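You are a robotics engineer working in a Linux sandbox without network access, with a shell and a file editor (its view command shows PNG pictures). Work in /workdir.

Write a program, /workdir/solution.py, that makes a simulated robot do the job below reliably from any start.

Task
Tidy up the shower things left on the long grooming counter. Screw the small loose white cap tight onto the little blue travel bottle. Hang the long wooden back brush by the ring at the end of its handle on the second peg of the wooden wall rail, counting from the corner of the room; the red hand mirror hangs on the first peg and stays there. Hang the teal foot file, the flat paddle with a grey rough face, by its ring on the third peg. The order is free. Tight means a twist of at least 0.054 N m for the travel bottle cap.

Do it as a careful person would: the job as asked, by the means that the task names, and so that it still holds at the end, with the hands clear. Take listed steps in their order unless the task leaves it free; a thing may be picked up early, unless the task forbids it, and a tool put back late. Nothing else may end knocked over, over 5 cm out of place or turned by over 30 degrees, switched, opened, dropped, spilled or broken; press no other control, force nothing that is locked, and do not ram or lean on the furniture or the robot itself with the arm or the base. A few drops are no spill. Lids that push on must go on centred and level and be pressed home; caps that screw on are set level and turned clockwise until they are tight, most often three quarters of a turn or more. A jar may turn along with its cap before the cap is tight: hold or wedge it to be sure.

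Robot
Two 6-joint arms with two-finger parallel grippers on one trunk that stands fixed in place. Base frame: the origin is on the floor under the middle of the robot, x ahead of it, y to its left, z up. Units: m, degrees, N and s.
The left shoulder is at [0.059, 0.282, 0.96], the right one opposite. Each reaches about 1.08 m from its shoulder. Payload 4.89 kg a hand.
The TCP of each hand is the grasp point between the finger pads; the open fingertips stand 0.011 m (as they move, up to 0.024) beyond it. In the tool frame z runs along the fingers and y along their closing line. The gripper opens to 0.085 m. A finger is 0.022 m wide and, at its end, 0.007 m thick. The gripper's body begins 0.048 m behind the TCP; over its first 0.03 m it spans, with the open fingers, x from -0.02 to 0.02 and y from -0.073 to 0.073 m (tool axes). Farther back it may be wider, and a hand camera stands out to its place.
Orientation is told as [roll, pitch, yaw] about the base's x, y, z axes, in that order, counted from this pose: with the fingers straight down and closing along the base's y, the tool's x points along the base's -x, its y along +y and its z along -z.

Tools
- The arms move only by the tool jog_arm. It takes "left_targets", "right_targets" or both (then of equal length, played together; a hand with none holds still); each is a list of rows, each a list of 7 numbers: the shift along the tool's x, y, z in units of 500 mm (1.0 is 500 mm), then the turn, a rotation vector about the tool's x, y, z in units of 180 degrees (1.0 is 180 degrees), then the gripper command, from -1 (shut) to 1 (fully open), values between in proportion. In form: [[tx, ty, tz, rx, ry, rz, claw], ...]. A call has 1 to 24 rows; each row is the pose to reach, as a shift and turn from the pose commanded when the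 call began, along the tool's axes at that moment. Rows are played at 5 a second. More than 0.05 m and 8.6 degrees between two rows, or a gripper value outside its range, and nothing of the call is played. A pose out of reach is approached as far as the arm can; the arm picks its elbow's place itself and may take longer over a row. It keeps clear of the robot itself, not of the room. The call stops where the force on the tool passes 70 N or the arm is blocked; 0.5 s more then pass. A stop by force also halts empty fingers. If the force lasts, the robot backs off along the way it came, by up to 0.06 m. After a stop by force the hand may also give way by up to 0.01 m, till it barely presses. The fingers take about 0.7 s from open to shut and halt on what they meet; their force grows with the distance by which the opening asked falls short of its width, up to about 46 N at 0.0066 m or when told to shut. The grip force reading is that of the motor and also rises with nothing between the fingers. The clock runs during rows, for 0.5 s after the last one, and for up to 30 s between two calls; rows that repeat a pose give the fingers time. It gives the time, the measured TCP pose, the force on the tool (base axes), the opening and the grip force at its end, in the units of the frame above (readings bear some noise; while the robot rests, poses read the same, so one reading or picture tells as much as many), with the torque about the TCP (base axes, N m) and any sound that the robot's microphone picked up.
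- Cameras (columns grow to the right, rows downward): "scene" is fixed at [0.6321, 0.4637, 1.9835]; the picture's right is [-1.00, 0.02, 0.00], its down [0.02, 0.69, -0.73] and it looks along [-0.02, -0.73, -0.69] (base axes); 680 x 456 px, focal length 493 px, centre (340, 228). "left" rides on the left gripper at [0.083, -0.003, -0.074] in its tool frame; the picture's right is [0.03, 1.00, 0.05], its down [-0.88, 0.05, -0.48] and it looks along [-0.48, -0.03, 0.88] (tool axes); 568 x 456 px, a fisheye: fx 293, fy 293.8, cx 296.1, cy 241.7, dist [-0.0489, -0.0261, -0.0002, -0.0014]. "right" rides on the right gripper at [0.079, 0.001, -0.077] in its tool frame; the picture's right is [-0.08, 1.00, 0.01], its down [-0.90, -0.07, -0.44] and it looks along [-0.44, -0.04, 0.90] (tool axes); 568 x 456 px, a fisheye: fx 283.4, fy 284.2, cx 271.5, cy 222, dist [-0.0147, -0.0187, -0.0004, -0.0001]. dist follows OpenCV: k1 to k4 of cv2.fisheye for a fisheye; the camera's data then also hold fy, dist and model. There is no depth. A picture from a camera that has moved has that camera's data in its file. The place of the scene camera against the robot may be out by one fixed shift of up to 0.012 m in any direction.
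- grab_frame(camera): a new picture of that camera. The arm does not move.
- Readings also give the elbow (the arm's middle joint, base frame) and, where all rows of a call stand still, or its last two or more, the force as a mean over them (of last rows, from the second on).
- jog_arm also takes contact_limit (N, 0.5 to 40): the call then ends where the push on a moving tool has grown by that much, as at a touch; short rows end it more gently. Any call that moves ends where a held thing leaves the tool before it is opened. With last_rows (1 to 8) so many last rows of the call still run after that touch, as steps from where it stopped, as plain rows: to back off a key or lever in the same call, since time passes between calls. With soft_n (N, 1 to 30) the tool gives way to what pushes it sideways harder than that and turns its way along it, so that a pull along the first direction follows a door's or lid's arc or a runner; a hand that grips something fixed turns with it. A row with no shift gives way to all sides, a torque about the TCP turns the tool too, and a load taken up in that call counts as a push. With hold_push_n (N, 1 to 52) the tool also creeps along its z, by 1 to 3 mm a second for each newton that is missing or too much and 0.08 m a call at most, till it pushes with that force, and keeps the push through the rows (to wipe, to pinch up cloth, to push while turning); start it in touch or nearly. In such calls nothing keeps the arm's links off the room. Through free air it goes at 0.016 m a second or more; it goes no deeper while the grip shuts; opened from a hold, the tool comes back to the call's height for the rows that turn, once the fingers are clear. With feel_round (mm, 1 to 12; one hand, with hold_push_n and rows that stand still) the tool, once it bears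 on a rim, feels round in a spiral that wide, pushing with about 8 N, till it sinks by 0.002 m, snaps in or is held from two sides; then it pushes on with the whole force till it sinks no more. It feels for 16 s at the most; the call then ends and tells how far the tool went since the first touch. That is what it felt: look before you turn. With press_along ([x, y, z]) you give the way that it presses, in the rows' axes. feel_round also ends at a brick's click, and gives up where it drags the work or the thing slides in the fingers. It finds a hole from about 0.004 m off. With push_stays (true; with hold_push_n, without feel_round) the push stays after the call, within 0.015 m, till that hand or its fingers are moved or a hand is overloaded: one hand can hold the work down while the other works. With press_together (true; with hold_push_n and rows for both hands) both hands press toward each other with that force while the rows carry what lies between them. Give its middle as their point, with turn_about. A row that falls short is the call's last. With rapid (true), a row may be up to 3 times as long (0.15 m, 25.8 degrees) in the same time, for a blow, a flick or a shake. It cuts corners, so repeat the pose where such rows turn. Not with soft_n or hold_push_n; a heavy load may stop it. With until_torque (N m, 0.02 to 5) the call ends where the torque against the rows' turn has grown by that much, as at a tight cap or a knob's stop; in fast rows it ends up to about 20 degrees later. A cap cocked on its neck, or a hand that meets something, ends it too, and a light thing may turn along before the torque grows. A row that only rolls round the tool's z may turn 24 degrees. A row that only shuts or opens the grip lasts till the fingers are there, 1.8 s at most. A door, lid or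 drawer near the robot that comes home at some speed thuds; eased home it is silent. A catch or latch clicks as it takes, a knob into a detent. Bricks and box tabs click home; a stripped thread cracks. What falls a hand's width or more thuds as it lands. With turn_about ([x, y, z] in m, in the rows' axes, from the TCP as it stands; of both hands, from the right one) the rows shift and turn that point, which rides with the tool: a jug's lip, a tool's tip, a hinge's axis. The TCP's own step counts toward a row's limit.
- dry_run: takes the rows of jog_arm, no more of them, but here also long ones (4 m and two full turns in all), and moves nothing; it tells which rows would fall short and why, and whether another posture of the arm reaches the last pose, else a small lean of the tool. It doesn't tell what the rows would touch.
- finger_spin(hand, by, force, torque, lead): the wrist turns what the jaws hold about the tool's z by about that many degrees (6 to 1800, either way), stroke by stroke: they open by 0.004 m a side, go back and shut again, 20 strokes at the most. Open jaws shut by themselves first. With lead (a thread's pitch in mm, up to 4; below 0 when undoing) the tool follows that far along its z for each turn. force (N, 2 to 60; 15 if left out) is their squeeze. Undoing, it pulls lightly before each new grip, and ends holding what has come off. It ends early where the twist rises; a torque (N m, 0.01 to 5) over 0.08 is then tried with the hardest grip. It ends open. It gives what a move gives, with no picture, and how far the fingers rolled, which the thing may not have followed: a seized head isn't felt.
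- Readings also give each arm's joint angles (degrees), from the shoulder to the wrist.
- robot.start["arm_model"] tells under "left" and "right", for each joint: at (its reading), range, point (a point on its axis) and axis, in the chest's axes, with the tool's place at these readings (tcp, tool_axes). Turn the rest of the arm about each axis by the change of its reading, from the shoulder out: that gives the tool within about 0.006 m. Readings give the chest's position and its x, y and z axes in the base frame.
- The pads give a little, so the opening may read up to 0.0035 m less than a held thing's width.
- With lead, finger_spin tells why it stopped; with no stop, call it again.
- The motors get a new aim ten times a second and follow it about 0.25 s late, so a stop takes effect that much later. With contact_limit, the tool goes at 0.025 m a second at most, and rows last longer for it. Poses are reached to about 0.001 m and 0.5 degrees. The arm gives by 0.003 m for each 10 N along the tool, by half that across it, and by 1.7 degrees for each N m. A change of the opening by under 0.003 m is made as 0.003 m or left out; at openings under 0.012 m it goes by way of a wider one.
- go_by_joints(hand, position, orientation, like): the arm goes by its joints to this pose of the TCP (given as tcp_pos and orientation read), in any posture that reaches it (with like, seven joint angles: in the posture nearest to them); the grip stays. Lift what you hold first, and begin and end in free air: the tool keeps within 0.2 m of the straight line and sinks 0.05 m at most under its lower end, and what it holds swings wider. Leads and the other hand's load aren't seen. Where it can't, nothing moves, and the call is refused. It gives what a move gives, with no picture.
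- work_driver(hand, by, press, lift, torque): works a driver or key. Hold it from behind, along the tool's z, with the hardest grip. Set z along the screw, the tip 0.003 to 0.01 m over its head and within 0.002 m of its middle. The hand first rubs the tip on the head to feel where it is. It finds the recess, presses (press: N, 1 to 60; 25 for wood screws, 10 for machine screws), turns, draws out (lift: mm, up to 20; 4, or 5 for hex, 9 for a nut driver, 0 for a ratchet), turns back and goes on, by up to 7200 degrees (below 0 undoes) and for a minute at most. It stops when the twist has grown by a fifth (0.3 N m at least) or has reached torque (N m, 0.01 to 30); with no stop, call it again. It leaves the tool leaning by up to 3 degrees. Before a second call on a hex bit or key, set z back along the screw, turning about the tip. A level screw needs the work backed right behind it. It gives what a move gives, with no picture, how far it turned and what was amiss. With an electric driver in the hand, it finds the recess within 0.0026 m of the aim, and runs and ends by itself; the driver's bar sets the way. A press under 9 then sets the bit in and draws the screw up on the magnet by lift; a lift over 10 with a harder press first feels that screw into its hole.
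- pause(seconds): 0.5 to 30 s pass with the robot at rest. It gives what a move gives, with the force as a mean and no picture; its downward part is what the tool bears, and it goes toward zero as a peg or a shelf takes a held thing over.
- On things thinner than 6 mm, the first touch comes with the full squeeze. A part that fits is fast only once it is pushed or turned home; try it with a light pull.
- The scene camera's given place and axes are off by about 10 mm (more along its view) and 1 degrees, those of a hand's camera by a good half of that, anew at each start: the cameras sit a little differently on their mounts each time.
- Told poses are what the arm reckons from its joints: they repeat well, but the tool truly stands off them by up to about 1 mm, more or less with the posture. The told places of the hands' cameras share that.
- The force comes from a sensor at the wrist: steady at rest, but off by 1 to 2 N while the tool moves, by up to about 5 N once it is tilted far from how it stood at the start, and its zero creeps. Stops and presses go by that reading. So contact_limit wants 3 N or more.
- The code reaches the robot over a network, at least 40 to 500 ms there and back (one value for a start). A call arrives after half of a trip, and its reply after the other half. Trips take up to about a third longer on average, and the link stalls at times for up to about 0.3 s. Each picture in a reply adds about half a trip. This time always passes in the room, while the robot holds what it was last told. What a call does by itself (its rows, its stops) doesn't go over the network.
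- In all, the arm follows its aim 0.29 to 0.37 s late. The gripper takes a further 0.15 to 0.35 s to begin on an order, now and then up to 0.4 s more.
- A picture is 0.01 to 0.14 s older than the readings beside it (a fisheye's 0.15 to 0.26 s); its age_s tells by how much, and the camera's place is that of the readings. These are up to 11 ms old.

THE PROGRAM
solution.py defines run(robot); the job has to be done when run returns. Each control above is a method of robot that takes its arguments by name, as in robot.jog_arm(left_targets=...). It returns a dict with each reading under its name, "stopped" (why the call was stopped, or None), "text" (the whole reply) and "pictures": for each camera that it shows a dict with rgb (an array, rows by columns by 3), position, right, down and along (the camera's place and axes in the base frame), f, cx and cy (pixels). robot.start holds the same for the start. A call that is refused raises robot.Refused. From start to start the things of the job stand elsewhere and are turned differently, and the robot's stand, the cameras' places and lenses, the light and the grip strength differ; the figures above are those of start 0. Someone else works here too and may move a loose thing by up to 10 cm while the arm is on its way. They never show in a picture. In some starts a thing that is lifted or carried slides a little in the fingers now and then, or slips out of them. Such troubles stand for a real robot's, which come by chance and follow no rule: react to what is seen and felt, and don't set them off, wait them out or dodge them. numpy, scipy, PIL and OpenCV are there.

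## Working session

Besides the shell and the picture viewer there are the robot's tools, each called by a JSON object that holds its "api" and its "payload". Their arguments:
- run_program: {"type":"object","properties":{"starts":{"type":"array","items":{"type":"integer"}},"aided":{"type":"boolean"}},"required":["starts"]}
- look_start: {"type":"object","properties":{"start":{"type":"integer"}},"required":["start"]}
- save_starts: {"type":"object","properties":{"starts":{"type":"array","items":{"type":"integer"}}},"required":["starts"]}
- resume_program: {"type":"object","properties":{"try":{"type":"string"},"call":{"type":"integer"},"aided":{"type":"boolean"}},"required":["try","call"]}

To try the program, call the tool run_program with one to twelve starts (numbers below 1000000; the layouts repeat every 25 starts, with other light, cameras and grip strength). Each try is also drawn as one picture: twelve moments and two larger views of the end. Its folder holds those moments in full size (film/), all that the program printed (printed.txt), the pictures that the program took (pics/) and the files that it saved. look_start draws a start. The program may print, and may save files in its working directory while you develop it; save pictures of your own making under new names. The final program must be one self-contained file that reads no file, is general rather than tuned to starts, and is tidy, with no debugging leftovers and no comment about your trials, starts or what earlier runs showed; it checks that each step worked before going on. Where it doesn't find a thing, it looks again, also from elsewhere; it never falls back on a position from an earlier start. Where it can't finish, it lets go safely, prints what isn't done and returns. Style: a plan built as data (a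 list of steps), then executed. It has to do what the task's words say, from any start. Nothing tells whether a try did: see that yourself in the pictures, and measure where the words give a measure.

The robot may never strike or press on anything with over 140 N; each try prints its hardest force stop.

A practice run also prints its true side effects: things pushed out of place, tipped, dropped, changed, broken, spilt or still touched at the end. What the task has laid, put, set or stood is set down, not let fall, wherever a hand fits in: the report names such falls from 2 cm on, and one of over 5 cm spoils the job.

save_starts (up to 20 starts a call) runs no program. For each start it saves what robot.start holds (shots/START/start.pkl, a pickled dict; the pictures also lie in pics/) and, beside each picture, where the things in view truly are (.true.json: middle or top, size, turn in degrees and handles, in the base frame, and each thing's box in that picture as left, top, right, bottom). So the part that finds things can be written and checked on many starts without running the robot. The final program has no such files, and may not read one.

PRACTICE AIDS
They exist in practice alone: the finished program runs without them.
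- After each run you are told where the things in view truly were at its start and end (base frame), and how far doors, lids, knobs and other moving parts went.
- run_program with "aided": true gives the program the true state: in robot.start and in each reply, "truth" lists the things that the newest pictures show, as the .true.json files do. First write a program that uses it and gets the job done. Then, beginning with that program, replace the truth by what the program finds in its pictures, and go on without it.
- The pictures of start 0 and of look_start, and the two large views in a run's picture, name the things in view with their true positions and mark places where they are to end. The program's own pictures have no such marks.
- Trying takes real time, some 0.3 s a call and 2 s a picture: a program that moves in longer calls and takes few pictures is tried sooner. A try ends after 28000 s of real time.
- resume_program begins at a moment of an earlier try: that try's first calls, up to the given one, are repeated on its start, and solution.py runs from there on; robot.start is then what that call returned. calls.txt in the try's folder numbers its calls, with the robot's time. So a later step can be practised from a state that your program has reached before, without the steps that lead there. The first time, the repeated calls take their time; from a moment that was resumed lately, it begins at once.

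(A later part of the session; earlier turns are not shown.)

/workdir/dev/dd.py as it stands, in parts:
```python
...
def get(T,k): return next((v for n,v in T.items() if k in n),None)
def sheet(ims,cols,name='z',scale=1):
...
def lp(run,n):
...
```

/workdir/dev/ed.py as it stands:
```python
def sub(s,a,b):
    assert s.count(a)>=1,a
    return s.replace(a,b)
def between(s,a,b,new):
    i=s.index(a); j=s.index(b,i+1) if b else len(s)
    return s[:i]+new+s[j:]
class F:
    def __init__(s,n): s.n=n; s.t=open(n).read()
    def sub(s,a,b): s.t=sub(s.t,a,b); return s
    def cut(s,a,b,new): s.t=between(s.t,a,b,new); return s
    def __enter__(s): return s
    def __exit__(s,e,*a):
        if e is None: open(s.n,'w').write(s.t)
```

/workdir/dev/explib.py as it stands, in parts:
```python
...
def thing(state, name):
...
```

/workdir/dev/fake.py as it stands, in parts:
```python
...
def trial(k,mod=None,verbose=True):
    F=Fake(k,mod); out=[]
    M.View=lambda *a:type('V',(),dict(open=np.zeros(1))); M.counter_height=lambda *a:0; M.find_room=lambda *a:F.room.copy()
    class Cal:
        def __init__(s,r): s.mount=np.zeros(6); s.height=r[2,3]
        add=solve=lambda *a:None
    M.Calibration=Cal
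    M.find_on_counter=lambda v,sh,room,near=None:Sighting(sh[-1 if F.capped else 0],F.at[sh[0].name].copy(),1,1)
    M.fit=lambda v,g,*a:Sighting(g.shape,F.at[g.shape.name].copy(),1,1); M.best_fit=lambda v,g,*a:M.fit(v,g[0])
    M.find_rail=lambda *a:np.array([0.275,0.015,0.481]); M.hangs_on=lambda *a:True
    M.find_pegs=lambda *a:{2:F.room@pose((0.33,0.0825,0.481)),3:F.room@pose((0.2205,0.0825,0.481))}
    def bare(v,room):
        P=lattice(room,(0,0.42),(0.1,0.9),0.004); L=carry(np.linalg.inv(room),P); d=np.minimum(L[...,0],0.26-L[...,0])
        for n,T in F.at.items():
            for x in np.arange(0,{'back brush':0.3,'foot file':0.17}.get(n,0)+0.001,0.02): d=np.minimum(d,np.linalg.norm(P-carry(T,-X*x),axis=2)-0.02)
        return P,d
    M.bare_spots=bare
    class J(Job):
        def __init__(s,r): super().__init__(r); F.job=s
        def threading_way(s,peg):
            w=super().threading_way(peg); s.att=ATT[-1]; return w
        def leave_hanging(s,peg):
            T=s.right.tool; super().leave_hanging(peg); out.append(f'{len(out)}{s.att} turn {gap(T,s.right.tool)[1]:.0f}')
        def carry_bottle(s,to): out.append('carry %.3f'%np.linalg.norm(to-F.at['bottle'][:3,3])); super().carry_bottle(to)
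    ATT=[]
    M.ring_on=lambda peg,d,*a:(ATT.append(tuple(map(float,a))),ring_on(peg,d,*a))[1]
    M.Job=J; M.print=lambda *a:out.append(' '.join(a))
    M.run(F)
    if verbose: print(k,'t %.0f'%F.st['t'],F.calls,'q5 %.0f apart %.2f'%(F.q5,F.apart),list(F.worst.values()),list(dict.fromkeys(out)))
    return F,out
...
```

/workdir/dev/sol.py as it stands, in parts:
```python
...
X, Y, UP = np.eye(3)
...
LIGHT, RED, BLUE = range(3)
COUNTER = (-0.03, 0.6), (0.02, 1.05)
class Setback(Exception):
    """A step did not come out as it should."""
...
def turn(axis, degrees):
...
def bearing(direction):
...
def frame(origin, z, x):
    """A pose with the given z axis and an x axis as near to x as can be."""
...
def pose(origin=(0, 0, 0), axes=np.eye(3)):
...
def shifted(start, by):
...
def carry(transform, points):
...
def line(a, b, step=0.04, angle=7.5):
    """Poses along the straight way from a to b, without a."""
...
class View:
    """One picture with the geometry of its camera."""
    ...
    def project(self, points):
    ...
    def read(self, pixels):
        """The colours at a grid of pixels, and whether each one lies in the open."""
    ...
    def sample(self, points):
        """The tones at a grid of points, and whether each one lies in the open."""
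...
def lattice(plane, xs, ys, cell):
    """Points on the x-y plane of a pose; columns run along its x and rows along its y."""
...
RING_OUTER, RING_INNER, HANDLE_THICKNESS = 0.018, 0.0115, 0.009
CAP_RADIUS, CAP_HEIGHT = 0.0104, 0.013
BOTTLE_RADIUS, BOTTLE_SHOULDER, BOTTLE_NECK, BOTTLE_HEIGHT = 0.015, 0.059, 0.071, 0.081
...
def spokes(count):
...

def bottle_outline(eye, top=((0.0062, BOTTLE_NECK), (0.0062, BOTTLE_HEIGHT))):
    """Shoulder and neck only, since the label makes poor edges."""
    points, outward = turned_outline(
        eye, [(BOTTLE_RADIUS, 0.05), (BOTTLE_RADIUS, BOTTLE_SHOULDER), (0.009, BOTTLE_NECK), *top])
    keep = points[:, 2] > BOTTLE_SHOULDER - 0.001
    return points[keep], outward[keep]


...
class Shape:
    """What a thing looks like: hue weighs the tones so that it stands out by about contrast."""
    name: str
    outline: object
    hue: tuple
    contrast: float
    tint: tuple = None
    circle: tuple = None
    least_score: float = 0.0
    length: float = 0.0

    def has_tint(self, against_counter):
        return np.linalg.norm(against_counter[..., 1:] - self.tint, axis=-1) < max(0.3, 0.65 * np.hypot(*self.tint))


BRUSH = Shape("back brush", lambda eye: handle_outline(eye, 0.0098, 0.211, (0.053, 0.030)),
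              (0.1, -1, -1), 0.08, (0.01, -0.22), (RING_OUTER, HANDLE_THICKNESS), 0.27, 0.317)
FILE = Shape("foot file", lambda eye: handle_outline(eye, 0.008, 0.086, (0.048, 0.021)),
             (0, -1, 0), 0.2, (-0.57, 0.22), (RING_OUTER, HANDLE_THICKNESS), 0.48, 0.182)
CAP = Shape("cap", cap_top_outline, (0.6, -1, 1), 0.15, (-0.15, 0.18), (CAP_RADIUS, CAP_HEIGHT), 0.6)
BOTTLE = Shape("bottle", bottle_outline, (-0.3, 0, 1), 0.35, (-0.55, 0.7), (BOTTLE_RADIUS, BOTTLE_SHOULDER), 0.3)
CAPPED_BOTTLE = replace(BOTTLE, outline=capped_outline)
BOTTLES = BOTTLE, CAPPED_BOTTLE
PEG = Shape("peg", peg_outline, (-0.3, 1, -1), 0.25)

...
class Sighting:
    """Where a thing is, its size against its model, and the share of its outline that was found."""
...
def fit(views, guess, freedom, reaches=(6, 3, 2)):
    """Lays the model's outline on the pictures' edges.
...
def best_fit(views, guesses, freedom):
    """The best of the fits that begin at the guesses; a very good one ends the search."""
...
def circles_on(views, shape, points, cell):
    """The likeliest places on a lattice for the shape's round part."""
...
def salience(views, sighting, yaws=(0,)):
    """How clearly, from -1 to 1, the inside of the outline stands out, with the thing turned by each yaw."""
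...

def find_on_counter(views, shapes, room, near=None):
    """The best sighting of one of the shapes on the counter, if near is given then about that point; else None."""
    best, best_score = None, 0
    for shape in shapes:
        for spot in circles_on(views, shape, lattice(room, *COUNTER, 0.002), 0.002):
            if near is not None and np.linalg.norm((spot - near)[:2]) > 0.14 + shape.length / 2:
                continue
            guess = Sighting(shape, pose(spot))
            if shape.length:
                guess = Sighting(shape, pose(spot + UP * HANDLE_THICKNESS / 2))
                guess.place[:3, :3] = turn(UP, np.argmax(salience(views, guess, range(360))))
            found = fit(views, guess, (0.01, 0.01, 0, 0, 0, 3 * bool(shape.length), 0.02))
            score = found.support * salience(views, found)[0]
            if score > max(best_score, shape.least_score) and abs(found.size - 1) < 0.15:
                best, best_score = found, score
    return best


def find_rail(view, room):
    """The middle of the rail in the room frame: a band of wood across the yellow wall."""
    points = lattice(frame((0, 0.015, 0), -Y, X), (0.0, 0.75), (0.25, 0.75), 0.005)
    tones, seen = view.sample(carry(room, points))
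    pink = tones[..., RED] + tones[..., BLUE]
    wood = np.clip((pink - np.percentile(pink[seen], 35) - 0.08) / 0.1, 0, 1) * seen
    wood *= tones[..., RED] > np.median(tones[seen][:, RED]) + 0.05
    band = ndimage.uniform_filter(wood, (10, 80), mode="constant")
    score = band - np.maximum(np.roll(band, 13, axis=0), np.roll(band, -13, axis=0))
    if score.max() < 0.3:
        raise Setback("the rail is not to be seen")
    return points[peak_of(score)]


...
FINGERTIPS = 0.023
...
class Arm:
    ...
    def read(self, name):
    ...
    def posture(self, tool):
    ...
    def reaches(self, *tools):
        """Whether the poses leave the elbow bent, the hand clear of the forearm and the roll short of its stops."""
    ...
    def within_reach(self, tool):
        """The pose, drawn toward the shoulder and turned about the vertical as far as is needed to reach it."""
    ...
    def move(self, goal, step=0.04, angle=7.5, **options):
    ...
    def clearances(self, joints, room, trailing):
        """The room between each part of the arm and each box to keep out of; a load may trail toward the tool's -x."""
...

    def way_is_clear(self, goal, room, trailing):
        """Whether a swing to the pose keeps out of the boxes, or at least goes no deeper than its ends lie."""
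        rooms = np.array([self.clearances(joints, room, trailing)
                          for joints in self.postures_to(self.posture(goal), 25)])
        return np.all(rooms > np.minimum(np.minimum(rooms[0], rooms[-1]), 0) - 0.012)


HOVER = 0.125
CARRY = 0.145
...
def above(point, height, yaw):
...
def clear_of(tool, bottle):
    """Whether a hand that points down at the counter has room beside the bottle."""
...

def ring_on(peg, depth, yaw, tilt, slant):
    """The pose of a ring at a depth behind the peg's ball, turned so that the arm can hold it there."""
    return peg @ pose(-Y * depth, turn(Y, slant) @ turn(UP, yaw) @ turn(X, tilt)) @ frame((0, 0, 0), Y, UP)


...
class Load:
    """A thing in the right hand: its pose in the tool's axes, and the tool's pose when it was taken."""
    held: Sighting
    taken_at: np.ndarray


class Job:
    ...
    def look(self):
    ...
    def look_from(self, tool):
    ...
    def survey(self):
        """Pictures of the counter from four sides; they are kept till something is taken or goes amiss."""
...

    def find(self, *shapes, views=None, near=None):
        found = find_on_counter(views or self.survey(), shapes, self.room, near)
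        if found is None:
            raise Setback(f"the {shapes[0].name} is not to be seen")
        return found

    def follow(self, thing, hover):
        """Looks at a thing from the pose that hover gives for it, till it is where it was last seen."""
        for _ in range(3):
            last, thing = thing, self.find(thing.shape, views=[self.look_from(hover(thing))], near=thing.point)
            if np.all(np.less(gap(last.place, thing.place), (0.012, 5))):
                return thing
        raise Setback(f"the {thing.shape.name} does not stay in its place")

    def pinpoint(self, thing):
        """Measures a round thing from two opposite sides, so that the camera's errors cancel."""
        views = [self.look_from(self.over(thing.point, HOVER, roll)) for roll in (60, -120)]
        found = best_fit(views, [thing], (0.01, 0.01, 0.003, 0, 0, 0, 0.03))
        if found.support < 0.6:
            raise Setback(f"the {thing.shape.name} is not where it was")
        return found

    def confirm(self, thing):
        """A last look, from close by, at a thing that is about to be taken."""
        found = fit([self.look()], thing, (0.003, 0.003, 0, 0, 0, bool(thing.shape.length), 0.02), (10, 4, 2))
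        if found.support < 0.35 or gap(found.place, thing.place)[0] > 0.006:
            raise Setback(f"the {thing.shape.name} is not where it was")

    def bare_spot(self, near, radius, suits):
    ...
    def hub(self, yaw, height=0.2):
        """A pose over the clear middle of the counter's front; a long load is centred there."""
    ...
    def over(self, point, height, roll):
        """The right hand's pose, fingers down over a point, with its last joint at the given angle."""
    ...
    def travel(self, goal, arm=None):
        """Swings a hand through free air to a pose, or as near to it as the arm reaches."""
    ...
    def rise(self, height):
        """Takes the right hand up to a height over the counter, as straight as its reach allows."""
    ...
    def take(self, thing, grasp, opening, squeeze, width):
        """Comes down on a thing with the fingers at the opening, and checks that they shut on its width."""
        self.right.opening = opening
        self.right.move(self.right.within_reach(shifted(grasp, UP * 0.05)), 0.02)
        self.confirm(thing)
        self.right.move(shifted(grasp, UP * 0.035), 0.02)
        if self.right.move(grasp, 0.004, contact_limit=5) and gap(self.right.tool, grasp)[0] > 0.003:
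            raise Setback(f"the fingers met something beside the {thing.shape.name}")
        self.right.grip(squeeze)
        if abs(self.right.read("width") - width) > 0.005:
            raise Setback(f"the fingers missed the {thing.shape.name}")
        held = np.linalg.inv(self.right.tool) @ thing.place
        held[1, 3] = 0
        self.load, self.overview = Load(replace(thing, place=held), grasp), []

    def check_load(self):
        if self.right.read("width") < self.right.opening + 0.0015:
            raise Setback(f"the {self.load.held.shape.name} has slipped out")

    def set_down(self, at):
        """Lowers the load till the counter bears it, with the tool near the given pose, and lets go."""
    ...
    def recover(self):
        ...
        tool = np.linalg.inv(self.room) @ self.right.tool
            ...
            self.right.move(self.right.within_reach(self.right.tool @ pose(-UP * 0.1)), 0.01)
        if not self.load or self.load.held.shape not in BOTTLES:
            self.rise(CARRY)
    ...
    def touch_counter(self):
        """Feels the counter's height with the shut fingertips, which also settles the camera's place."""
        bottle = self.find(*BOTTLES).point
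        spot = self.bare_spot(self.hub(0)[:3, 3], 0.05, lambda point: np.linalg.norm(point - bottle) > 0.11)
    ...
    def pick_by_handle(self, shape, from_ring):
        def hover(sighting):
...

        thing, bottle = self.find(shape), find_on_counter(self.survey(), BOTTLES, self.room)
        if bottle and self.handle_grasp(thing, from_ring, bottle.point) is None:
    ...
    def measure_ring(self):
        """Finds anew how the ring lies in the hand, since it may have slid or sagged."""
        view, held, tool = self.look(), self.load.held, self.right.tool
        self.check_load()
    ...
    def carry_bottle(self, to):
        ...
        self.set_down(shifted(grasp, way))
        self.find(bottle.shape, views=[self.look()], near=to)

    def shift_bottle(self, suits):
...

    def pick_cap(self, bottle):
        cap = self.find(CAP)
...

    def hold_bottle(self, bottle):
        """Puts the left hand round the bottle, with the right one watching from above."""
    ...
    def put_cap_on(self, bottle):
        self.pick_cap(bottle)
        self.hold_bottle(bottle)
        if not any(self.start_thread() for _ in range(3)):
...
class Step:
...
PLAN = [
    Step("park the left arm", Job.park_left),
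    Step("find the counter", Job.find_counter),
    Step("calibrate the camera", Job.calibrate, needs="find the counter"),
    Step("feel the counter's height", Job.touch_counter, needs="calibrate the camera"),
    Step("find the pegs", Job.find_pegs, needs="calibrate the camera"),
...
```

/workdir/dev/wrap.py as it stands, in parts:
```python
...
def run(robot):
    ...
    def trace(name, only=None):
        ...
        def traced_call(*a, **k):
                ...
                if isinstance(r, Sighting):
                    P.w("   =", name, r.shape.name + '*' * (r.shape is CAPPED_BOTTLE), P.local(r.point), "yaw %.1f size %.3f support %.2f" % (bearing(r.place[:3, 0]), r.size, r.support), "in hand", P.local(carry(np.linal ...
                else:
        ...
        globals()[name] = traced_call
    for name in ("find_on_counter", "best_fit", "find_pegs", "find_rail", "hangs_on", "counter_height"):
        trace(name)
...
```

```bash
cd /workdir/runs
c(){ sed 's/; the commanded.*//; s/ (right hand)//; s/ *TRUE/  T/' | cut -c1-210; }
echo == 25; sed -n '/pick_cap>take>grip/,/!!!!.*not to be seen/p' 020_start25/log.txt | grep -v survey | grep -v 'oo bottle' | c; echo == 11;  grep -B7 -A4 '!!!!.*left the tool' 020_start11/log.txt | c
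```

```text
== 25
136 235.4 pick_cap>take>grip r  [757.8, -149.8, 885.1] q6 -119.7 F [0.2, -0.4, 0.5] Mz 0.01 w 0.0205 44.6 
137 238.1 put_cap_on>pick_cap>rise r  [757.5, -149.7, 1004.4] q6 -119.7 F [0.4, -0.4, -0.5] Mz 0.01 w 0.0156 37.6 
  T ottle cap [758.0, -149.0, 1032.0] (12.0, 8) in hand [-0.4, -0.8, -27.6]
138 240.1 hold_bottle>follow>travel r  [852.2, -75.4, 1005.3] q6 -129.8 F [0.4, -0.2, -0.1] Mz 0.04 w 0.0156 38.0 
  T ottle cap [852.0, -75.0, 1033.0] (26.0, 9) in hand [-0.3, -0.3, -27.7]
140 PIC put_cap_on>hold_bottle>follow
   = find_on_counter bottle [861.6, -81.4, 859.7] yaw 0.0 size 0.980 support 0.84 in hand [10.6, -0.3, 146.0] 0.1s
141 247.1 put_cap_on>hold_bottle>travel l  [773.5, -24.4, 987.9] q6 -3.9 F [0.1, 1.3, -2.7] Mz -0.19 w 0.0505 0.0 
  T ottle cap [852.0, -74.0, 1033.0] (26.0, 9) in hand [-0.8, -1.0, -27.3]
142 248.0 put_cap_on>hold_bottle>travel l  [772.7, -25.5, 987.0] q6 -4.1 F [-0.2, 0.9, -2.8] Mz -0.13 w 0.0505 0.1 
143 249.5 close_bottle>put_cap_on>hold_bottle l  [804.3, -46.2, 924.8] q6 -4.0 F [-0.1, 1.1, -2.7] Mz -0.15 w 0.0505 0.2 
  T ottle cap [852.0, -75.0, 1033.0] (26.0, 9) in hand [-0.5, -0.1, -27.3]
145 PIC put_cap_on>hold_bottle>confirm
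   = fit bottle [861.7, -81.4, 859.7] yaw 0.0 size 0.981 support 0.69 in hand [10.4, -0.3, 146.0] 0.0s
146 254.2 close_bottle>put_cap_on>hold_bottle l {'contact_limit': 6} [853.5, -76.0, 905.2] q6 -3.3 F [-0.1, 1.7, -2.8] Mz -0.22 w 0.0505 0.0 
  T ottle cap [852.0, -74.0, 1033.0] (26.0, 9) in hand [-1.1, -0.8, -27.3]
147 256.1 put_cap_on>hold_bottle>grip l  [853.5, -75.9, 905.3] q6 -3.3 F [0.2, 1.6, -2.4] Mz -0.25 w 0.0296 17.1 
149 PIC close_bottle>put_cap_on>hold_bottle
150 259.1 close_bottle>put_cap_on>start_thread r  [861.4, -80.1, 974.5] q6 -164.9 F [0.5, -0.5, 0.5] Mz 0.02 w 0.0152 37.7 
  T ottle cap [860.0, -80.0, 1002.0] (60.0, 8) in hand [-1.4, -0.1, -27.5]
151 263.0 close_bottle>put_cap_on>start_thread r {'contact_limit': 3} [861.1, -78.8, 962.9] q6 -164.8 F [0.6, -0.4, 1.4] Mz 0.04 w 0.0152 38.2 stopped in row 16: the force on the tool changed by as much as was 
  T ottle cap [860.0, -78.0, 990.0] (60.0, 8) in hand [-1.1, -0.8, -27.1]
152 280.3 close_bottle>put_cap_on>start_thread r {'hold_push_n': 6, 'feel_round': 4} [861.4, -86.6, 962.6] q6 -164.8 F [-0.6, 0.4, 6.6] Mz 0.05 w 0.0152 37.8 the right tool went since the first touch: [0.0004, 
  T ottle cap [860.0, -86.0, 990.0] (59.0, 9) in hand [-1.5, -0.7, -27.4]
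153 283.9 put_cap_on>start_thread>screw r {'hold_push_n': 6} [860.9, -87.0, 963.6] q6 -54.9 F [-1.7, -0.6, 6.6] Mz 0.05 w 0.0152 37.8 
  T ottle cap [862.0, -87.0, 991.0] (-50.0, 9) in hand [-0.5, -1.0, -27.4]
154 287.6 close_bottle>put_cap_on>start_thread r {'contact_limit': 5} [861.3, -86.8, 973.0] q6 -54.8 F [0.3, -0.2, -0.2] Mz 0.02 w 0.0152 37.7 
  T ottle cap [863.0, -87.0, 1000.0] (-50.0, 9) in hand [-0.5, -1.7, -27.0]
155 291.5 close_bottle>put_cap_on>start_thread r  [861.2, -79.8, 974.6] q6 -164.7 F [0.5, -0.6, -0.5] Mz 0.01 w 0.0152 38.2 
  T ottle cap [860.0, -79.0, 1002.0] (60.0, 9) in hand [-1.3, -0.7, -27.4]
156 295.0 close_bottle>put_cap_on>start_thread r {'contact_limit': 3} [861.6, -79.6, 964.1] q6 -164.7 F [0.6, 0.0, 0.9] Mz 0.02 w 0.0152 38.3 stopped in row 14: the force on the tool changed by as much as was a
  T ottle cap [861.0, -79.0, 992.0] (60.0, 9) in hand [-0.7, -0.5, -27.9]
157 312.3 close_bottle>put_cap_on>start_thread r {'hold_push_n': 6, 'feel_round': 4} [866.3, -84.8, 962.0] q6 -164.6 F [-2.3, 0.2, 5.2] Mz 0.01 w 0.0152 38.5 the right tool went since the first touch: [0.0047, 
  T ottle cap [865.0, -84.0, 989.0] (60.0, 9) in hand [-1.4, -0.7, -27.0]
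158 315.8 put_cap_on>start_thread>screw r {'hold_push_n': 6} [867.2, -85.9, 964.1] q6 -55.0 F [-1.2, -0.7, 5.8] Mz 0.07 w 0.0152 38.4 
  T ottle cap [869.0, -86.0, 991.0] (-50.0, 9) in hand [-0.5, -1.8, -26.9]
159 319.3 close_bottle>put_cap_on>start_thread r {'contact_limit': 5} [867.1, -85.1, 972.2] q6 -55.0 F [0.3, 0.1, -0.3] Mz -0.01 w 0.0152 37.9 
  T ottle cap [869.0, -85.0, 999.0] (-50.0, 9) in hand [-0.7, -1.7, -26.8]
160 323.0 close_bottle>put_cap_on>start_thread r  [861.7, -79.6, 975.6] q6 -165.2 F [0.4, -0.2, -0.3] Mz 0.02 w 0.0152 38.0 
  T ottle cap [861.0, -79.0, 1003.0] (60.0, 10) in hand [-0.8, -0.7, -27.4]
161 326.6 close_bottle>put_cap_on>start_thread r {'contact_limit': 3} [861.1, -79.6, 964.3] q6 -164.9 F [0.8, -0.3, 0.5] Mz 0.03 w 0.0152 37.9 stopped in row 15: the force on the tool changed by as much as was 
  T ottle cap [860.0, -78.0, 991.0] (60.0, 9) in hand [-1.2, -1.5, -26.7]
162 343.9 close_bottle>put_cap_on>start_thread r {'hold_push_n': 6, 'feel_round': 4} [859.0, -84.1, 961.5] q6 -164.6 F [-0.3, -1.3, 6.0] Mz 0.02 w 0.0152 37.6 the right tool went since the first touch: [-0.0019
  T ottle cap [858.0, -83.0, 989.0] (60.0, 10) in hand [-0.9, -1.0, -27.5]
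163 347.5 put_cap_on>start_thread>screw r {'hold_push_n': 6} [858.0, -83.4, 961.1] q6 -54.9 F [-5.3, -0.4, 6.3] Mz 0.07 w 0.0152 38.1 
  T ottle cap [860.0, -83.0, 988.0] (-50.0, 10) in hand [-1.0, -1.6, -26.9]
164 351.9 close_bottle>put_cap_on>start_thread r {'contact_limit': 5} [859.2, -83.1, 972.5] q6 -54.8 F [0.3, 0.2, -0.6] Mz 0.02 w 0.0152 37.9 
  T ottle cap [861.0, -83.0, 1000.0] (-50.0, 10) in hand [-0.6, -1.6, -27.5]
!!!! screw the cap on: the cap did not take the thread
165 355.8 recover r {'contact_limit': 5} [858.7, -82.8, 984.7] q6 -54.8 F [0.6, -0.2, -0.5] Mz 0.01 w 0.0152 38.0 
  T ottle cap [861.0, -83.0, 1012.0] (-50.0, 10) in hand [-0.5, -2.2, -27.3]
166 356.9 recover>rise r  [859.0, -82.8, 1004.6] q6 -54.8 F [0.1, 0.1, -0.9] Mz -0.01 w 0.0152 38.2 
  T ottle cap [861.0, -83.0, 1032.0] (-50.0, 10) in hand [-0.4, -1.9, -27.4]
167 358.4 recover>release_bottle>grip l  [853.2, -76.0, 902.5] q6 -3.3 F [0.0, 1.3, -2.3] Mz -0.2 w 0.0505 0.1 
168 360.5 recover>release_bottle l  [796.6, -40.4, 924.4] q6 -3.7 F [0.3, 1.1, -2.6] Mz -0.2 w 0.0505 0.1 
169 361.6 recover>release_bottle l  [797.2, -40.7, 1004.4] q6 -3.7 F [-0.1, 1.5, -2.9] Mz -0.22 w 0.0505 0.1 
170 365.6 recover>release_bottle l  [510.7, 273.2, 1343.9] q6 0.7 F [0.8, 2.3, -2.9] Mz -0.38 w 0.0505 0.0 
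171 368.1 recover>travel r  [758.1, -149.8, 985.0] q6 -119.9 F [0.7, 0.1, -0.4] Mz 0.01 w 0.0152 38.3 
  T ottle cap [758.0, -148.0, 1012.0] (12.0, 10) in hand [-1.4, -1.1, -27.0]
172 372.2 recover>set_down r {'contact_limit': 5} [758.3, -149.9, 900.6] q6 -119.8 F [0.3, 0.2, -0.3] Mz 0.03 w 0.0152 38.3 
  T ottle cap [759.0, -148.0, 928.0] (12.0, 10) in hand [-0.9, -1.7, -27.4]
173 374.8 recover>set_down r {'contact_limit': 3} [758.6, -150.1, 882.7] q6 -120.5 F [0.5, 0.0, -0.1] Mz 0.03 w 0.0152 38.5 
  T ottle cap [759.0, -149.0, 910.0] (12.0, 10) in hand [-0.7, -1.2, -27.3]
174 376.1 set_down>let_go>grip r  [758.6, -150.1, 882.7] q6 -120.5 F [0.6, 0.2, -0.4] Mz 0.03 w 0.0361 0.1 
  T ottle cap [763.0, -147.0, 867.0] (-53.0, 83) in hand [0.6, -5.3, 15.7]
175 379.0 recover>set_down>rise r  [758.0, -150.1, 1005.1] q6 -120.5 F [0.3, -0.1, -0.7] Mz 0.02 w 0.0361 0.0 
   = find_on_counter bottle [859.8, -79.8, 859.7] yaw 0.0 size 0.990 support 0.96 in hand [-280.2, 6.7, 152.2] 0.5s
   = find_on_counter bottle [859.8, -79.8, 859.7] yaw 0.0 size 0.990 support 0.96 in hand [-280.2, 6.7, 152.2] 0.5s
   = find_on_counter cap [763.0, -145.2, 859.7] yaw 0.0 size 1.009 support 0.71 in hand [-208.3, 98.6, 148.5] 0.4s
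188 405.1 pick_cap>follow>travel r  [763.7, -144.4, 985.7] q6 60.3 F [0.4, -0.2, -0.1] Mz 0.02 w 0.0357 0.2 
190 PIC put_cap_on>pick_cap>follow
   = find_on_counter None
!!!! screw the cap on: the cap is not to be seen
== 11
158 306.3 put_cap_on>pick_cap>take r {'contact_limit': 5} [660.0, -59.6, 892.7] q6 -119.9 F [0.1, -0.6, 0.2] Mz 0.03 w 0.0364 0.0 
159 308.1 pick_cap>take>grip r  [660.0, -59.5, 892.7] q6 -119.8 F [-0.3, -0.9, 1.0] Mz 0.02 w 0.0208 63.9 
  T ottle cap [660.0, -60.0, 873.0] (-7.0, 0) in hand [0.3, 0.3, 19.7]
160 311.1 put_cap_on>pick_cap>rise r  [659.7, -59.7, 1012.8] q6 -119.8 F [-0.4, -0.4, -0.2] Mz 0.01 w 0.0208 63.6 
  T ottle cap [659.0, -60.0, 993.0] (-7.0, 0) in hand [-0.4, 0.6, 19.8]
161 313.3 hold_bottle>follow>travel r  [780.8, -122.9, 1017.0] q6 -126.0 F [-0.5, -0.1, 0.9] Mz 0.02 w 0.0 45.0 heard: thud | stopped in row 6: the held thing left the tool
  T ottle cap [793.0, -163.0, 876.0] (178.0, 90) in hand [36.0, 21.9, 140.9]
!!!! screw the cap on: stopped in row 6: the held thing left the tool
162 315.1 recover>let_go>grip r  [781.0, -123.0, 1017.1] q6 -126.0 F [-0.4, -0.2, 0.7] Mz 0.02 w 0.036 0.0 
163 320.1 find>survey>travel r  [648.5, -278.5, 1115.0] q6 0.1 F [0.3, 1.5, -0.5] Mz 0.04 w 0.0852 0.0 
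165 PIC bring_bottle_within_reach>find>survey
166 325.5 find>survey>travel r  [722.6, -92.4, 1114.5] q6 114.6 F [-0.2, 0.4, -0.2] Mz 0.01 w 0.0852 0.1 
```

```bash
cd /workdir/runs; c(){ sed 's/; the commanded.*//; s/ (right hand)//; s/ *TRUE/  T/' | cut -c1-190; }
for s in 7 30; do echo == $s; grep -B3 '!!!!.*left the tool' 020_start$s/log.txt | c; done; echo == 4;  grep -B7 '!!!!.*missed' 020_start4/log.txt | c; for s in 6 9 11; do echo == $s; grep -B4 '!!!!.*not where' 020_start$s/log.txt | c; done
```

```text
== 7
88 146.6 pick_by_handle>take>grip r  [606.8, -368.6, 879.4] q6 -96.8 F [0.1, 0.1, 1.3] Mz -0.01 w 0.0167 74.1 
89 147.9 hang>pick_by_handle>rise r  [607.0, -368.7, 927.8] q6 -96.8 F [0.4, 0.0, -0.1] Mz -0.03 w 0.0 59.5 stopped in row 5: the held thing left the tool
  T foot file [608.0, -348.0, 857.0] (88.0, 0) in hand [-20.8, -0.2, 70.8]
!!!! hang the foot file: stopped in row 5: the held thing left the tool
--
114 182.3 pick_by_handle>take>grip r  [607.2, -371.1, 879.5] q6 -97.3 F [0.2, 0.4, 0.6] Mz -0.01 w 0.0167 73.2 
115 184.7 hang>pick_by_handle>rise r  [606.9, -370.7, 993.1] q6 -97.3 F [0.3, -0.3, 0.0] Mz -0.02 w 0.0 52.0 heard: thud | stopped in row 10: the held thing left the tool
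  T foot file [614.0, -377.0, 857.0] (61.0, 0) in hand [6.3, -7.5, 136.1]
!!!! hang the foot file: stopped in row 10: the held thing left the tool
== 30
  T foot file [750.0, -281.0, 865.0] (-139.0, 0) in hand [-22.6, 0.2, 20.9]
91 160.2 hang>pick_by_handle>rise r  [767.1, -266.3, 981.9] q6 141.0 F [-0.2, 0.0, -0.2] Mz -0.01 w 0.0 64.7 heard: thud | stopped in row 9: the held thing left the tool
  T foot file [763.0, -273.0, 865.0] (-152.0, 0) in hand [-7.9, 2.6, 116.9]
!!!! hang the foot file: stopped in row 9: the held thing left the tool
== 4
86 PIC pick_by_handle>take>confirm
   = fit foot file [649.4, -237.7, 862.9] yaw 92.4 size 1.008 support 0.76 in hand [59.6, 0.4, 69.7] 0.0s
87 158.8 hang>pick_by_handle>take r  [652.8, -297.7, 918.3] q6 86.0 F [-0.5, 0.0, 0.5] Mz 0.0 w 0.0363 0.0 
  T foot file [609.0, -345.0, 862.0] (-96.0, 0) in hand [-45.5, -45.8, 56.2]
88 161.5 hang>pick_by_handle>take r {'contact_limit': 5} [651.1, -298.0, 882.8] q6 86.6 F [-0.5, 0.1, 0.7] Mz 0.02 w 0.0363 0.0 
  T foot file [589.0, -356.0, 862.0] (-97.0, 0) in hand [-55.4, -64.4, 20.9]
89 163.1 pick_by_handle>take>grip r  [651.1, -298.0, 882.9] q6 86.6 F [-0.3, 0.0, 0.8] Mz 0.02 w 0.0 60.3 
!!!! hang the foot file: the fingers missed the foot file
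== 6
  T ack brush [738.0, -405.0, 864.0] (-100.0, 0) in hand [-127.5, -18.1, 63.9]
  T ack brush [737.0, -407.0, 864.0] (-100.0, 0) in hand [-129.5, -18.9, 63.9]
45 PIC pick_by_handle>take>confirm
   = fit back brush [790.4, -202.4, 857.4] yaw 80.5 size 0.985 support 0.10 in hand [80.6, 5.1, 70.2] 0.0s
!!!! hang the back brush: the back brush is not where it was
== 9
  T ack brush [754.0, -220.0, 874.0] (-89.0, 0) in hand [-15.1, 1.0, 63.6]
  T ack brush [754.0, -215.0, 874.0] (-89.0, 0) in hand [-10.2, 1.2, 63.5]
45 PIC pick_by_handle>take>confirm
   = fit back brush [753.8, -124.4, 867.3] yaw 91.0 size 0.985 support 0.26 in hand [80.4, 1.9, 70.2] 0.0s
!!!! hang the back brush: the back brush is not where it was
== 11
  T foot file [589.0, -304.0, 871.0] (-102.0, 0) in hand [31.0, 12.8, 71.0]
  T foot file [597.0, -290.0, 871.0] (-102.0, 0) in hand [46.7, 17.9, 70.6]
87 PIC pick_by_handle>take>confirm
   = fit foot file [581.9, -272.4, 872.2] yaw 75.3 size 0.998 support 0.11 in hand [60.3, -0.9, 69.5] 0.0s
!!!! hang the foot file: the foot file is not where it was
```

```bash
cd /workdir/dev && cat > t21.py <<'E'
from dd import *; from sol import *; import re,sys
ims=[]
for run,lo in (('020_start25',176),('020_start11',162)):
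    L=open(f'/workdir/runs/{run}/log.txt').read()
    for n in [int(n) for n in re.findall(r'^(\d+) PIC',L,re.M) if int(n)>lo][:6]:
        d=lp(run,n); v=View(d['pic'],d['mount']); t=get({t['name']:t for t in d['truth']},'bottle cap')
        if not t: continue
        p=v.project(t['centre']).astype(int); ims.append(cv2.resize(v.rgb[p[1]-28:p[1]+28,p[0]-28:p[0]+28],None,fx=4,fy=4,interpolation=cv2.INTER_CUBIC))
    print(t)
sheet(ims,6)
E
python3 t21.py
```

```text
{'name': 'travel bottle cap', 'centre': [0.763, -0.147, 0.867], 'size': [0.021, 0.02, 0.014], 'yaw': -53.0, 'tilt': 83, 'foot_top_z': [0.853, 0.882]}
{'name': 'travel bottle cap', 'centre': [0.793, -0.163, 0.876], 'size': [0.021, 0.02, 0.014], 'yaw': 178.0, 'tilt': 90, 'foot_top_z': [0.863, 0.889]}
```

View /workdir/pics/z.png

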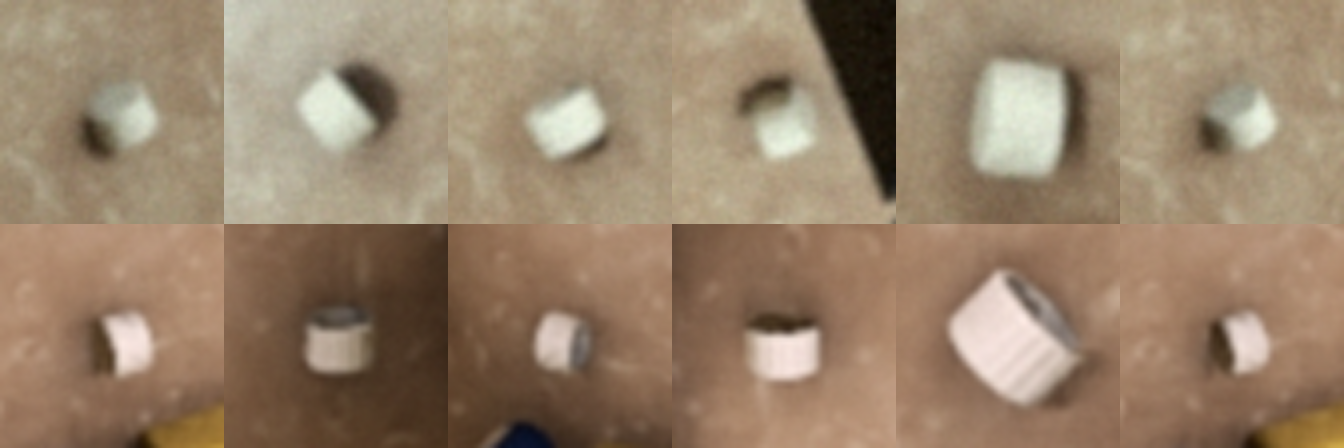

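```bash
cd /workdir/dev && python3 - <<'P'
from ed import F
with F('p4_shapes.py') as f:
    f.sub("def bottle_outline",'''def lying_cap_outline(eye):
    """The lit part of the wall of a cap that lies with its axis along x."""
    facing = np.degrees(np.arctan2(-eye[1], eye[2] - CAP_RADIUS))
    around = np.array([turn(X, facing + angle)[:, 2] for angle in (-90, 90, *range(-55, 56, 10))])
    along = np.outer(np.linspace(-0.4, 0.4, 8), X * CAP_HEIGHT)
    points = [side * CAP_RADIUS + along for side in around[:2]]
    points += [around[2:] * CAP_RADIUS + end * CAP_HEIGHT / 2 for end in (X, -X)]
    return np.vstack(points) + UP * CAP_RADIUS, np.repeat([*around[:2], X, -X], (8, 8, 12, 12), axis=0)


def bottle_outline''')
    f.sub("    length: float = 0.0\n","    length: float = 0.0\n    round: bool = False\n")
    f.sub("(CAP_RADIUS, CAP_HEIGHT), 0.6)\n","(CAP_RADIUS, CAP_HEIGHT), 0.6, round=True)\nLYING_CAP = replace(CAP, outline=lying_cap_outline, circle=(0.0085, 0.015), round=False)\n")
    f.sub("(BOTTLE_RADIUS, BOTTLE_SHOULDER), 0.3)","(BOTTLE_RADIUS, BOTTLE_SHOULDER), 0.3,\n               round=True)")
    f.sub("BOTTLES = BOTTLE, CAPPED_BOTTLE\n","ON_COUNTER = BRUSH, FILE, CAP, LYING_CAP, BOTTLE, CAPPED_BOTTLE\n")
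    f.cut("def find_on_counter","            score = found",'''def find_on_counter(views, name, room, near=None):
    """The best sighting of a thing on the counter, if near is given then about that point; else None."""
    best, best_score = None, 0
    for shape in (shape for shape in ON_COUNTER if shape.name == name):
        for spot in circles_on(views, shape, lattice(room, *COUNTER, 0.002), 0.002):
            if near is not None and np.linalg.norm((spot - near)[:2]) > 0.14 + shape.length / 2:
                continue
            guess = Sighting(shape, pose(spot + UP * HANDLE_THICKNESS / 2 * bool(shape.length)))
            if not shape.round:
                guess.place[:3, :3] = turn(UP, np.argmax(salience(views, guess, range(360))))
            found = fit(views, guess, (0.01, 0.01, 0, 0, 0, 0 if shape.round else 8, 0.02))
''')
    f.sub("def find_rail",'''def hollowness(view, face):
    """How uneven the light is on the cap's face that lies in the x-y plane of a pose."""
    return np.std(view.sample(carry(face, np.linspace(0.2, 0.85, 6)[:, None, None] * spokes(24) * CAP_RADIUS))[0][..., LIGHT])


def find_rail''')
with F('p6_job.py') as f:
    f.cut("    def find(self","    def follow",'''    def find(self, shape, view=None, near=None):
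        found = find_on_counter([view] if view else self.survey(), shape.name, self.room, near)
        if found is None:
            raise Setback(f"the {shape.name} is not to be seen")
        return found

''')
    f.sub("views=[self.look_from(hover(thing))], near=thing.point","self.look_from(hover(thing)), thing.point")
    f.sub("views=[self.look()], near=","self.look(), ").sub("*BOTTLES","BOTTLE").sub("BOTTLES, self.room","BOTTLE.name, self.room")
    f.sub("shape not in BOTTLES","shape.name != BOTTLE.name")
    f.sub("bool(thing.shape.length), 0.02","not thing.shape.round, 0.02")
    f.cut("    def pinpoint","    def confirm","")
    f.sub("    taken_at: np.ndarray\n","    taken_at: np.ndarray\n    width: float\n").sub("and the tool's pose when it was taken","and the tool's pose and width when it was taken")
    f.sub("place=held), grasp), []","place=held), grasp, self.right.read(\"width\")), []")
    f.sub('''        if self.right.read("width") < self.right.opening + 0.0015:
            raise Setback(f"the {self.load.held.shape.name} has slipped out")''','''        if abs(self.right.read("width") - self.load.width) > 0.002:
            raise Setback(f"the {self.load.held.shape.name} has slipped")''')
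    f.cut("    def pick_cap","    def hold_bottle",'''    def inspect_cap(self):
        """Measures the cap from two opposite sides; gives its sighting and the way that its open end faces."""
        cap = self.find(CAP)
        self.right.opening = 0.036
        cap = self.follow(cap, lambda seen: self.over(seen.point, HOVER, 60))
        yaw = bearing((self.right.tool if cap.shape.round else cap.place)[:3, 0])
        views = [self.look_from(above(cap.point, HOVER, yaw + half) @ pose(X * (0 if cap.shape.round else 0.06)))
                 for half in (0, 180)]
        cap = best_fit(views, [cap], (0.01, 0.01, 0.003, 0, 0, 0 if cap.shape.round else 8, 0.03))
        if cap.support < 0.6:
            raise Setback("the cap is not where it was")
        if cap.shape.round:
            hollow = np.mean([hollowness(view, cap.place @ pose(UP * CAP_HEIGHT)) for view in views])
            mouth = UP if hollow > 0.05 else -UP
        else:
            ends = [hollowness(view, cap.place @ frame(UP * CAP_RADIUS + end * CAP_HEIGHT / 2, end, UP))
                    for view, end in zip(views, (X, -X))]
            mouth = cap.place[:3, 0] * np.sign(ends[0] - ends[1])
        cap.place[2, 3] = self.room[2, 3]
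        return cap, mouth

    def pick_cap(self, cap, bottle):
        if cap.shape.round:
            grasps = [self.over(cap.point, FINGERTIPS + 0.002, roll) for roll in range(-120, 90, 15)]
        else:
            grasps = [above(cap.point, FINGERTIPS + 0.002, bearing(cap.place[:3, 0]) + by) for by in (180, 0, 90, 270)]
        grasp = next((g for g in grasps if clear_of(g, bottle.point) and self.right.reaches(g)), None)
        if grasp is None:
            self.shift_bottle(lambda spot: np.linalg.norm(spot - cap.point) > 0.08)
            raise Setback("the bottle stood too near the cap")
        self.travel(shifted(grasp, UP * 0.1))
        self.take(cap, grasp, 0.036, 0.0, 2 * CAP_RADIUS)
        self.rise(CARRY)
        self.check_load()

    def tipping_way(self, shape, spot, toward, bottle):
        """The hand's poses before and after it tips the cap's top toward a direction; None if it has no room."""
        low = spot + np.outer(np.linspace(-0.18, 0.18, 13), toward)
        if np.linalg.norm(low - bottle.point, axis=1).min() < 0.09 or np.max((low - self.room[:3, 3]) @ self.room[:3, 0]) > 0.24:
            return None
        for camera, lean in ((toward, -53), (-toward, -37)):
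            hand = frame(toward * (0.0065 if shape.round else 0.0015) + UP * (FINGERTIPS - 0.0025), -UP, camera)
            way = [on_corner(pose(spot, turn(np.cross(UP, toward), lean + by)) @ hand, spot[2] + gap_left)
                   for by, gap_left in ((0, 0.0015), (90, 0.0035))]
            if all(self.right.reaches(tool, shifted(tool, UP * 0.1)) and self.right.has_room(tool, self.room)
                   for tool in [way[0]] + line(*way)):
                return way
        return None

    def tip_cap(self, cap, mouth, bottle):
        """Tips the cap by a quarter turn toward standing on its mouth, or lays it where there is room for that."""
        def any_way(spot, directions):
            return next(((toward, way) for toward in directions
                         if (way := self.tipping_way(cap.shape, spot, toward, bottle))), None)

        here = any_way(cap.point, spokes(12) if cap.shape.round else [mouth])
        if here:
            before, after = here[1]
            self.travel(shifted(before, UP * 0.1))
            self.take(cap, before, 0.036, 0.0, 2 * CAP_RADIUS)
            self.right.move(shifted(before, UP * 0.02), 0.01)
            self.right.move(shifted(after, UP * 0.02), angle=5)
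            self.set_down(after)
        else:
            spot = self.bare_spot(self.hub(0)[:3, 3], 0.05, lambda point: any_way(point, spokes(12)))
            way = turn(UP, 0 if cap.shape.round else bearing(any_way(spot, spokes(12))[0]) - bearing(mouth))
            self.pick_cap(cap, bottle)
            to = pose(spot, way) @ shifted(self.load.taken_at, -cap.point)
            self.travel(shifted(to, UP * 0.1))
            self.set_down(self.right.within_reach(to))

''')
    f.sub('''        self.pick_cap(bottle)
        self.hold_bottle''','''        for _ in range(6):
            cap, mouth = self.inspect_cap()
            if mouth[2] < -0.5:
                break
            self.tip_cap(cap, mouth, bottle)
        else:
            raise Setback("the cap does not come to stand on its mouth")
        self.pick_cap(cap, bottle)
        self.hold_bottle''')
    f.sub("def ring_on",'''def on_corner(tool, height):
    """A leaning hand, raised or lowered till its fingertips' lower corner is at the height."""
    return shifted(tool, UP * (height - carry(tool, [(-0.011, 0, FINGERTIPS), (0.011, 0, FINGERTIPS)])[:, 2].min()))


def ring_on''')
with F('p5_arm.py') as f:
    f.sub("    def way_is_clear",'''    def has_room(self, tool, room):
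        """Whether the arm, down to its wrist, keeps out of the boxes at the pose."""
        return np.all(self.clearances(self.posture(tool), room, 0)[:6] > -0.02)

    def way_is_clear''')
with F('fake.py') as f:
    f.sub("Sighting(sh[-1 if F.capped else 0],F.at[sh[0].name].copy(),1,1)","Sighting([x for x in ON_COUNTER if x.name==sh][-1 if F.capped else 0],F.at[sh].copy(),1,1)")
    f.sub("M.hangs_on=","M.hollowness=lambda *a:0; M.hangs_on=")
with F('wrap.py') as f:
    f.sub("r.shape is CAPPED_BOTTLE","r.shape in (CAPPED_BOTTLE, LYING_CAP)").sub('"hangs_on", ','"hangs_on", "hollowness", ')
P
./mk.sh; python3 --version; python3 fake.py 0 2; cat > x1.py <<'E'


def _tumble(job):
    bottle = job.find(BOTTLE)
    for k in range(7):
        cap, mouth = job.inspect_cap()
        print("cap", cap.shape.round, mouth.round(2))
        if k and mouth[2] < -0.5: return
        _tumble.up = getattr(_tumble, "up", False) or mouth[2] > 0.5
        job.tip_cap(cap, mouth if _tumble.up else -mouth, bottle)
PLAN.insert(7, Step("tumble", _tumble, tries=2))
E
cat sol.py x1.py wrap.py > ../solution.py
```

```text
Python 3.13.15
0 t 330 92 q5 150 apart 0.18 [0.055, -0.005, -0.024, 0.158, 0.067] ['0(27.0, 8.0, 0.0) turn 5', '1(27.0, 8.0, 0.0) turn 5', 'All done.']
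2 t 334 91 q5 151 apart 0.18 [0.118, 0.038, 0.076, 0.132, 0.213] ['0(18.0, 8.0, 0.0) turn 4', '1(15.0, 8.0, 0.0) turn 6', 'All done.']
```

{"api": "run_program", "payload": {"starts": [8,10,13], "aided": true}}

```text
start 8: the program ran to its end; ended at 418 s after 234 calls; force stops 0; side effects: none; picture: runs/021_start8/film.png
truly, at the start (base frame, m): travel shampoo bottle middle [0.652, 0.213, 0.902], turned 9.0 degrees; back brush middle [0.847, -0.149, 0.874], turned -94.0 degrees; second peg top [1.01, -0.4, 1.345], turned -173.0 degrees; pumice foot file middle [0.755, -0.162, 0.866], turned -76.0 degrees; third peg top [0.901, -0.413, 1.345], turned -173.0 degrees
truly, at the end (base frame, m): travel shampoo bottle middle [0.652, 0.212, 0.902], turned 8.0 degrees; back brush middle [1.012, -0.4, 1.185], turned -84.0 degrees; second peg top [1.01, -0.4, 1.345], turned -173.0 degrees; pumice foot file middle [0.9, -0.413, 1.252], turned -173.0 degrees; third peg top [0.901, -0.413, 1.345], turned -173.0 degrees; hand mirror middle [1.119, -0.387, 1.248], turned 153.0 degrees; curling iron clamp middle [0.963, -0.253, 0.9], turned to -0.0 degrees (shut 0.0, open 22.0); curling iron middle [0.964, -0.266, 0.877], turned -83.0 degrees; travel bottle cap middle [0.652, 0.212, 0.94], turned 160.0 degrees
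truly, parts that move: curling iron clamp turns from 0 (shut) to 22 (open) degrees: -0 at the start, -0 to -0 on the way, -0 at the end; right counter top drawer slides from 0 (shut) to 504 (open) mm: 73.9 at the start, 73.9 to 73.9 on the way, 73.9 at the end; curling iron switch slides from 0 (shut) to 12 (open) mm: 0 at the start, 0 to 0 on the way, 0 at the end; nail lamp start button slides from 0 (shut) to 3 (open) mm: -0 at the start, -0 to -0 on the way, -0 at the end; battery tester test button slides from 0 (shut) to 3 (open) mm: -0 at the start, -0 to -0 on the way, -0 at the end
cap True [-0. -0. -1.]
cap True [-0. -0. -1.]
All done.

start 10: the program ran to its end; ended at 410 s after 233 calls; force stops 0; side effects: none; picture: runs/021_start10/film.png
truly, at the start (base frame, m): travel shampoo bottle middle [0.679, -0.208, 0.905], turned 104.0 degrees; back brush middle [0.729, -0.401, 0.877], turned -84.0 degrees; second peg top [0.825, -0.679, 1.348], turned 174.0 degrees; pumice foot file middle [0.606, -0.348, 0.869], turned -111.0 degrees; third peg top [0.716, -0.667, 1.348], turned 174.0 degrees
truly, at the end (base frame, m): travel shampoo bottle middle [0.68, -0.207, 0.905], turned 103.0 degrees; back brush middle [0.824, -0.669, 1.188], turned -116.0 degrees; second peg top [0.825, -0.679, 1.348], turned 174.0 degrees; pumice foot file middle [0.716, -0.665, 1.255], turned 174.0 degrees; third peg top [0.716, -0.667, 1.348], turned 174.0 degrees; hand mirror middle [0.935, -0.691, 1.251], turned 140.0 degrees; curling iron clamp middle [0.813, -0.526, 0.903], turned to -0.0 degrees (shut 0.0, open 22.0); curling iron switch middle [0.801, -0.636, 0.898], slid to 0.0 (shut 0.0, open 0.012); curling iron middle [0.812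, -0.538, 0.88], turned -96.0 degrees; travel bottle cap middle [0.68, -0.207, 0.943], turned 134.0 degrees
truly, parts that move: curling iron clamp turns from 0 (shut) to 22 (open) degrees: -0 at the start, -0 to -0 on the way, -0 at the end; curling iron switch slides from 0 (shut) to 12 (open) mm: 0 at the start, 0 to 0 on the way, 0 at the end; nail lamp start button slides from 0 (shut) to 3 (open) mm: -0 at the start, -0 to -0 on the way, -0 at the end; battery tester test button slides from 0 (shut) to 3 (open) mm: -0 at the start, -0 to -0 on the way, -0 at the end; right counter top drawer slides from 0 (shut) to 504 (open) mm: 0 at the start, 0 to 0 on the way, 0 at the end
cap True [-0. -0. -1.]
cap True [-0. -0. -1.]
All done.

start 13: the program ran to its end; ended at 537 s after 293 calls; force stops 0; side effects: travel shampoo/cap tipped; picture: runs/021_start13/film.png
truly, at the start (base frame, m): travel shampoo bottle middle [0.85, -0.088, 0.897], turned -46.0 degrees; back brush middle [0.879, -0.379, 0.869], turned -95.0 degrees; second peg top [1.015, -0.644, 1.34], turned -177.0 degrees; pumice foot file middle [0.728, -0.414, 0.861], turned -60.0 degrees; third peg top [0.905, -0.649, 1.34], turned -177.0 degrees
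truly, at the end (base frame, m): travel shampoo bottle middle [0.85, -0.088, 0.897], turned -46.0 degrees; back brush middle [1.016, -0.635, 1.18], turned -56.0 degrees; second peg top [1.015, -0.644, 1.34], turned -177.0 degrees; pumice foot file middle [0.905, -0.648, 1.247], turned 3.0 degrees; third peg top [0.905, -0.649, 1.34], turned -177.0 degrees; hand mirror middle [1.125, -0.64, 1.243], turned 149.0 degrees; curling iron clamp middle [0.979, -0.494, 0.895], turned to -0.0 degrees (shut 0.0, open 22.0); curling iron switch middle [0.984, -0.605, 0.89], slid to 0.0 (shut 0.0, open 0.012); curling iron middle [0.98, -0.507, 0.872], turned -87.0 degrees
truly, parts that move: curling iron clamp turns from 0 (shut) to 22 (open) degrees: -0 at the start, -0 to -0 on the way, -0 at the end; curling iron switch slides from 0 (shut) to 12 (open) mm: 0 at the start, 0 to 0 on the way, 0 at the end; right counter top drawer slides from 0 (shut) to 504 (open) mm: 0 at the start, 0 to 0 on the way, 0 at the end; nail lamp start button slides from 0 (shut) to 3 (open) mm: -0 at the start, -0 to -0 on the way, -0 at the end; battery tester test button slides from 0 (shut) to 3 (open) mm: -0 at the start, -0 to -0 on the way, -0 at the end; sensor soap dispenser lid turns from 0 (shut) to 100 (open) degrees: -0 at the start, -0 to -0 on the way, -0 at the end
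hang the foot file: the fingers met something beside the foot file
cap True [-0. -0. -1.]
cap False [ 0.03 -1.    0.  ]
tumble: the cap is not to be seen
tumble: the cap is not to be seen
screw the cap on: the cap is not to be seen
screw the cap on: the cap is not to be seen
screw the cap on: the cap is not to be seen
screw the cap on: the cap is not to be seen
Not done: tumble, screw the cap on
```

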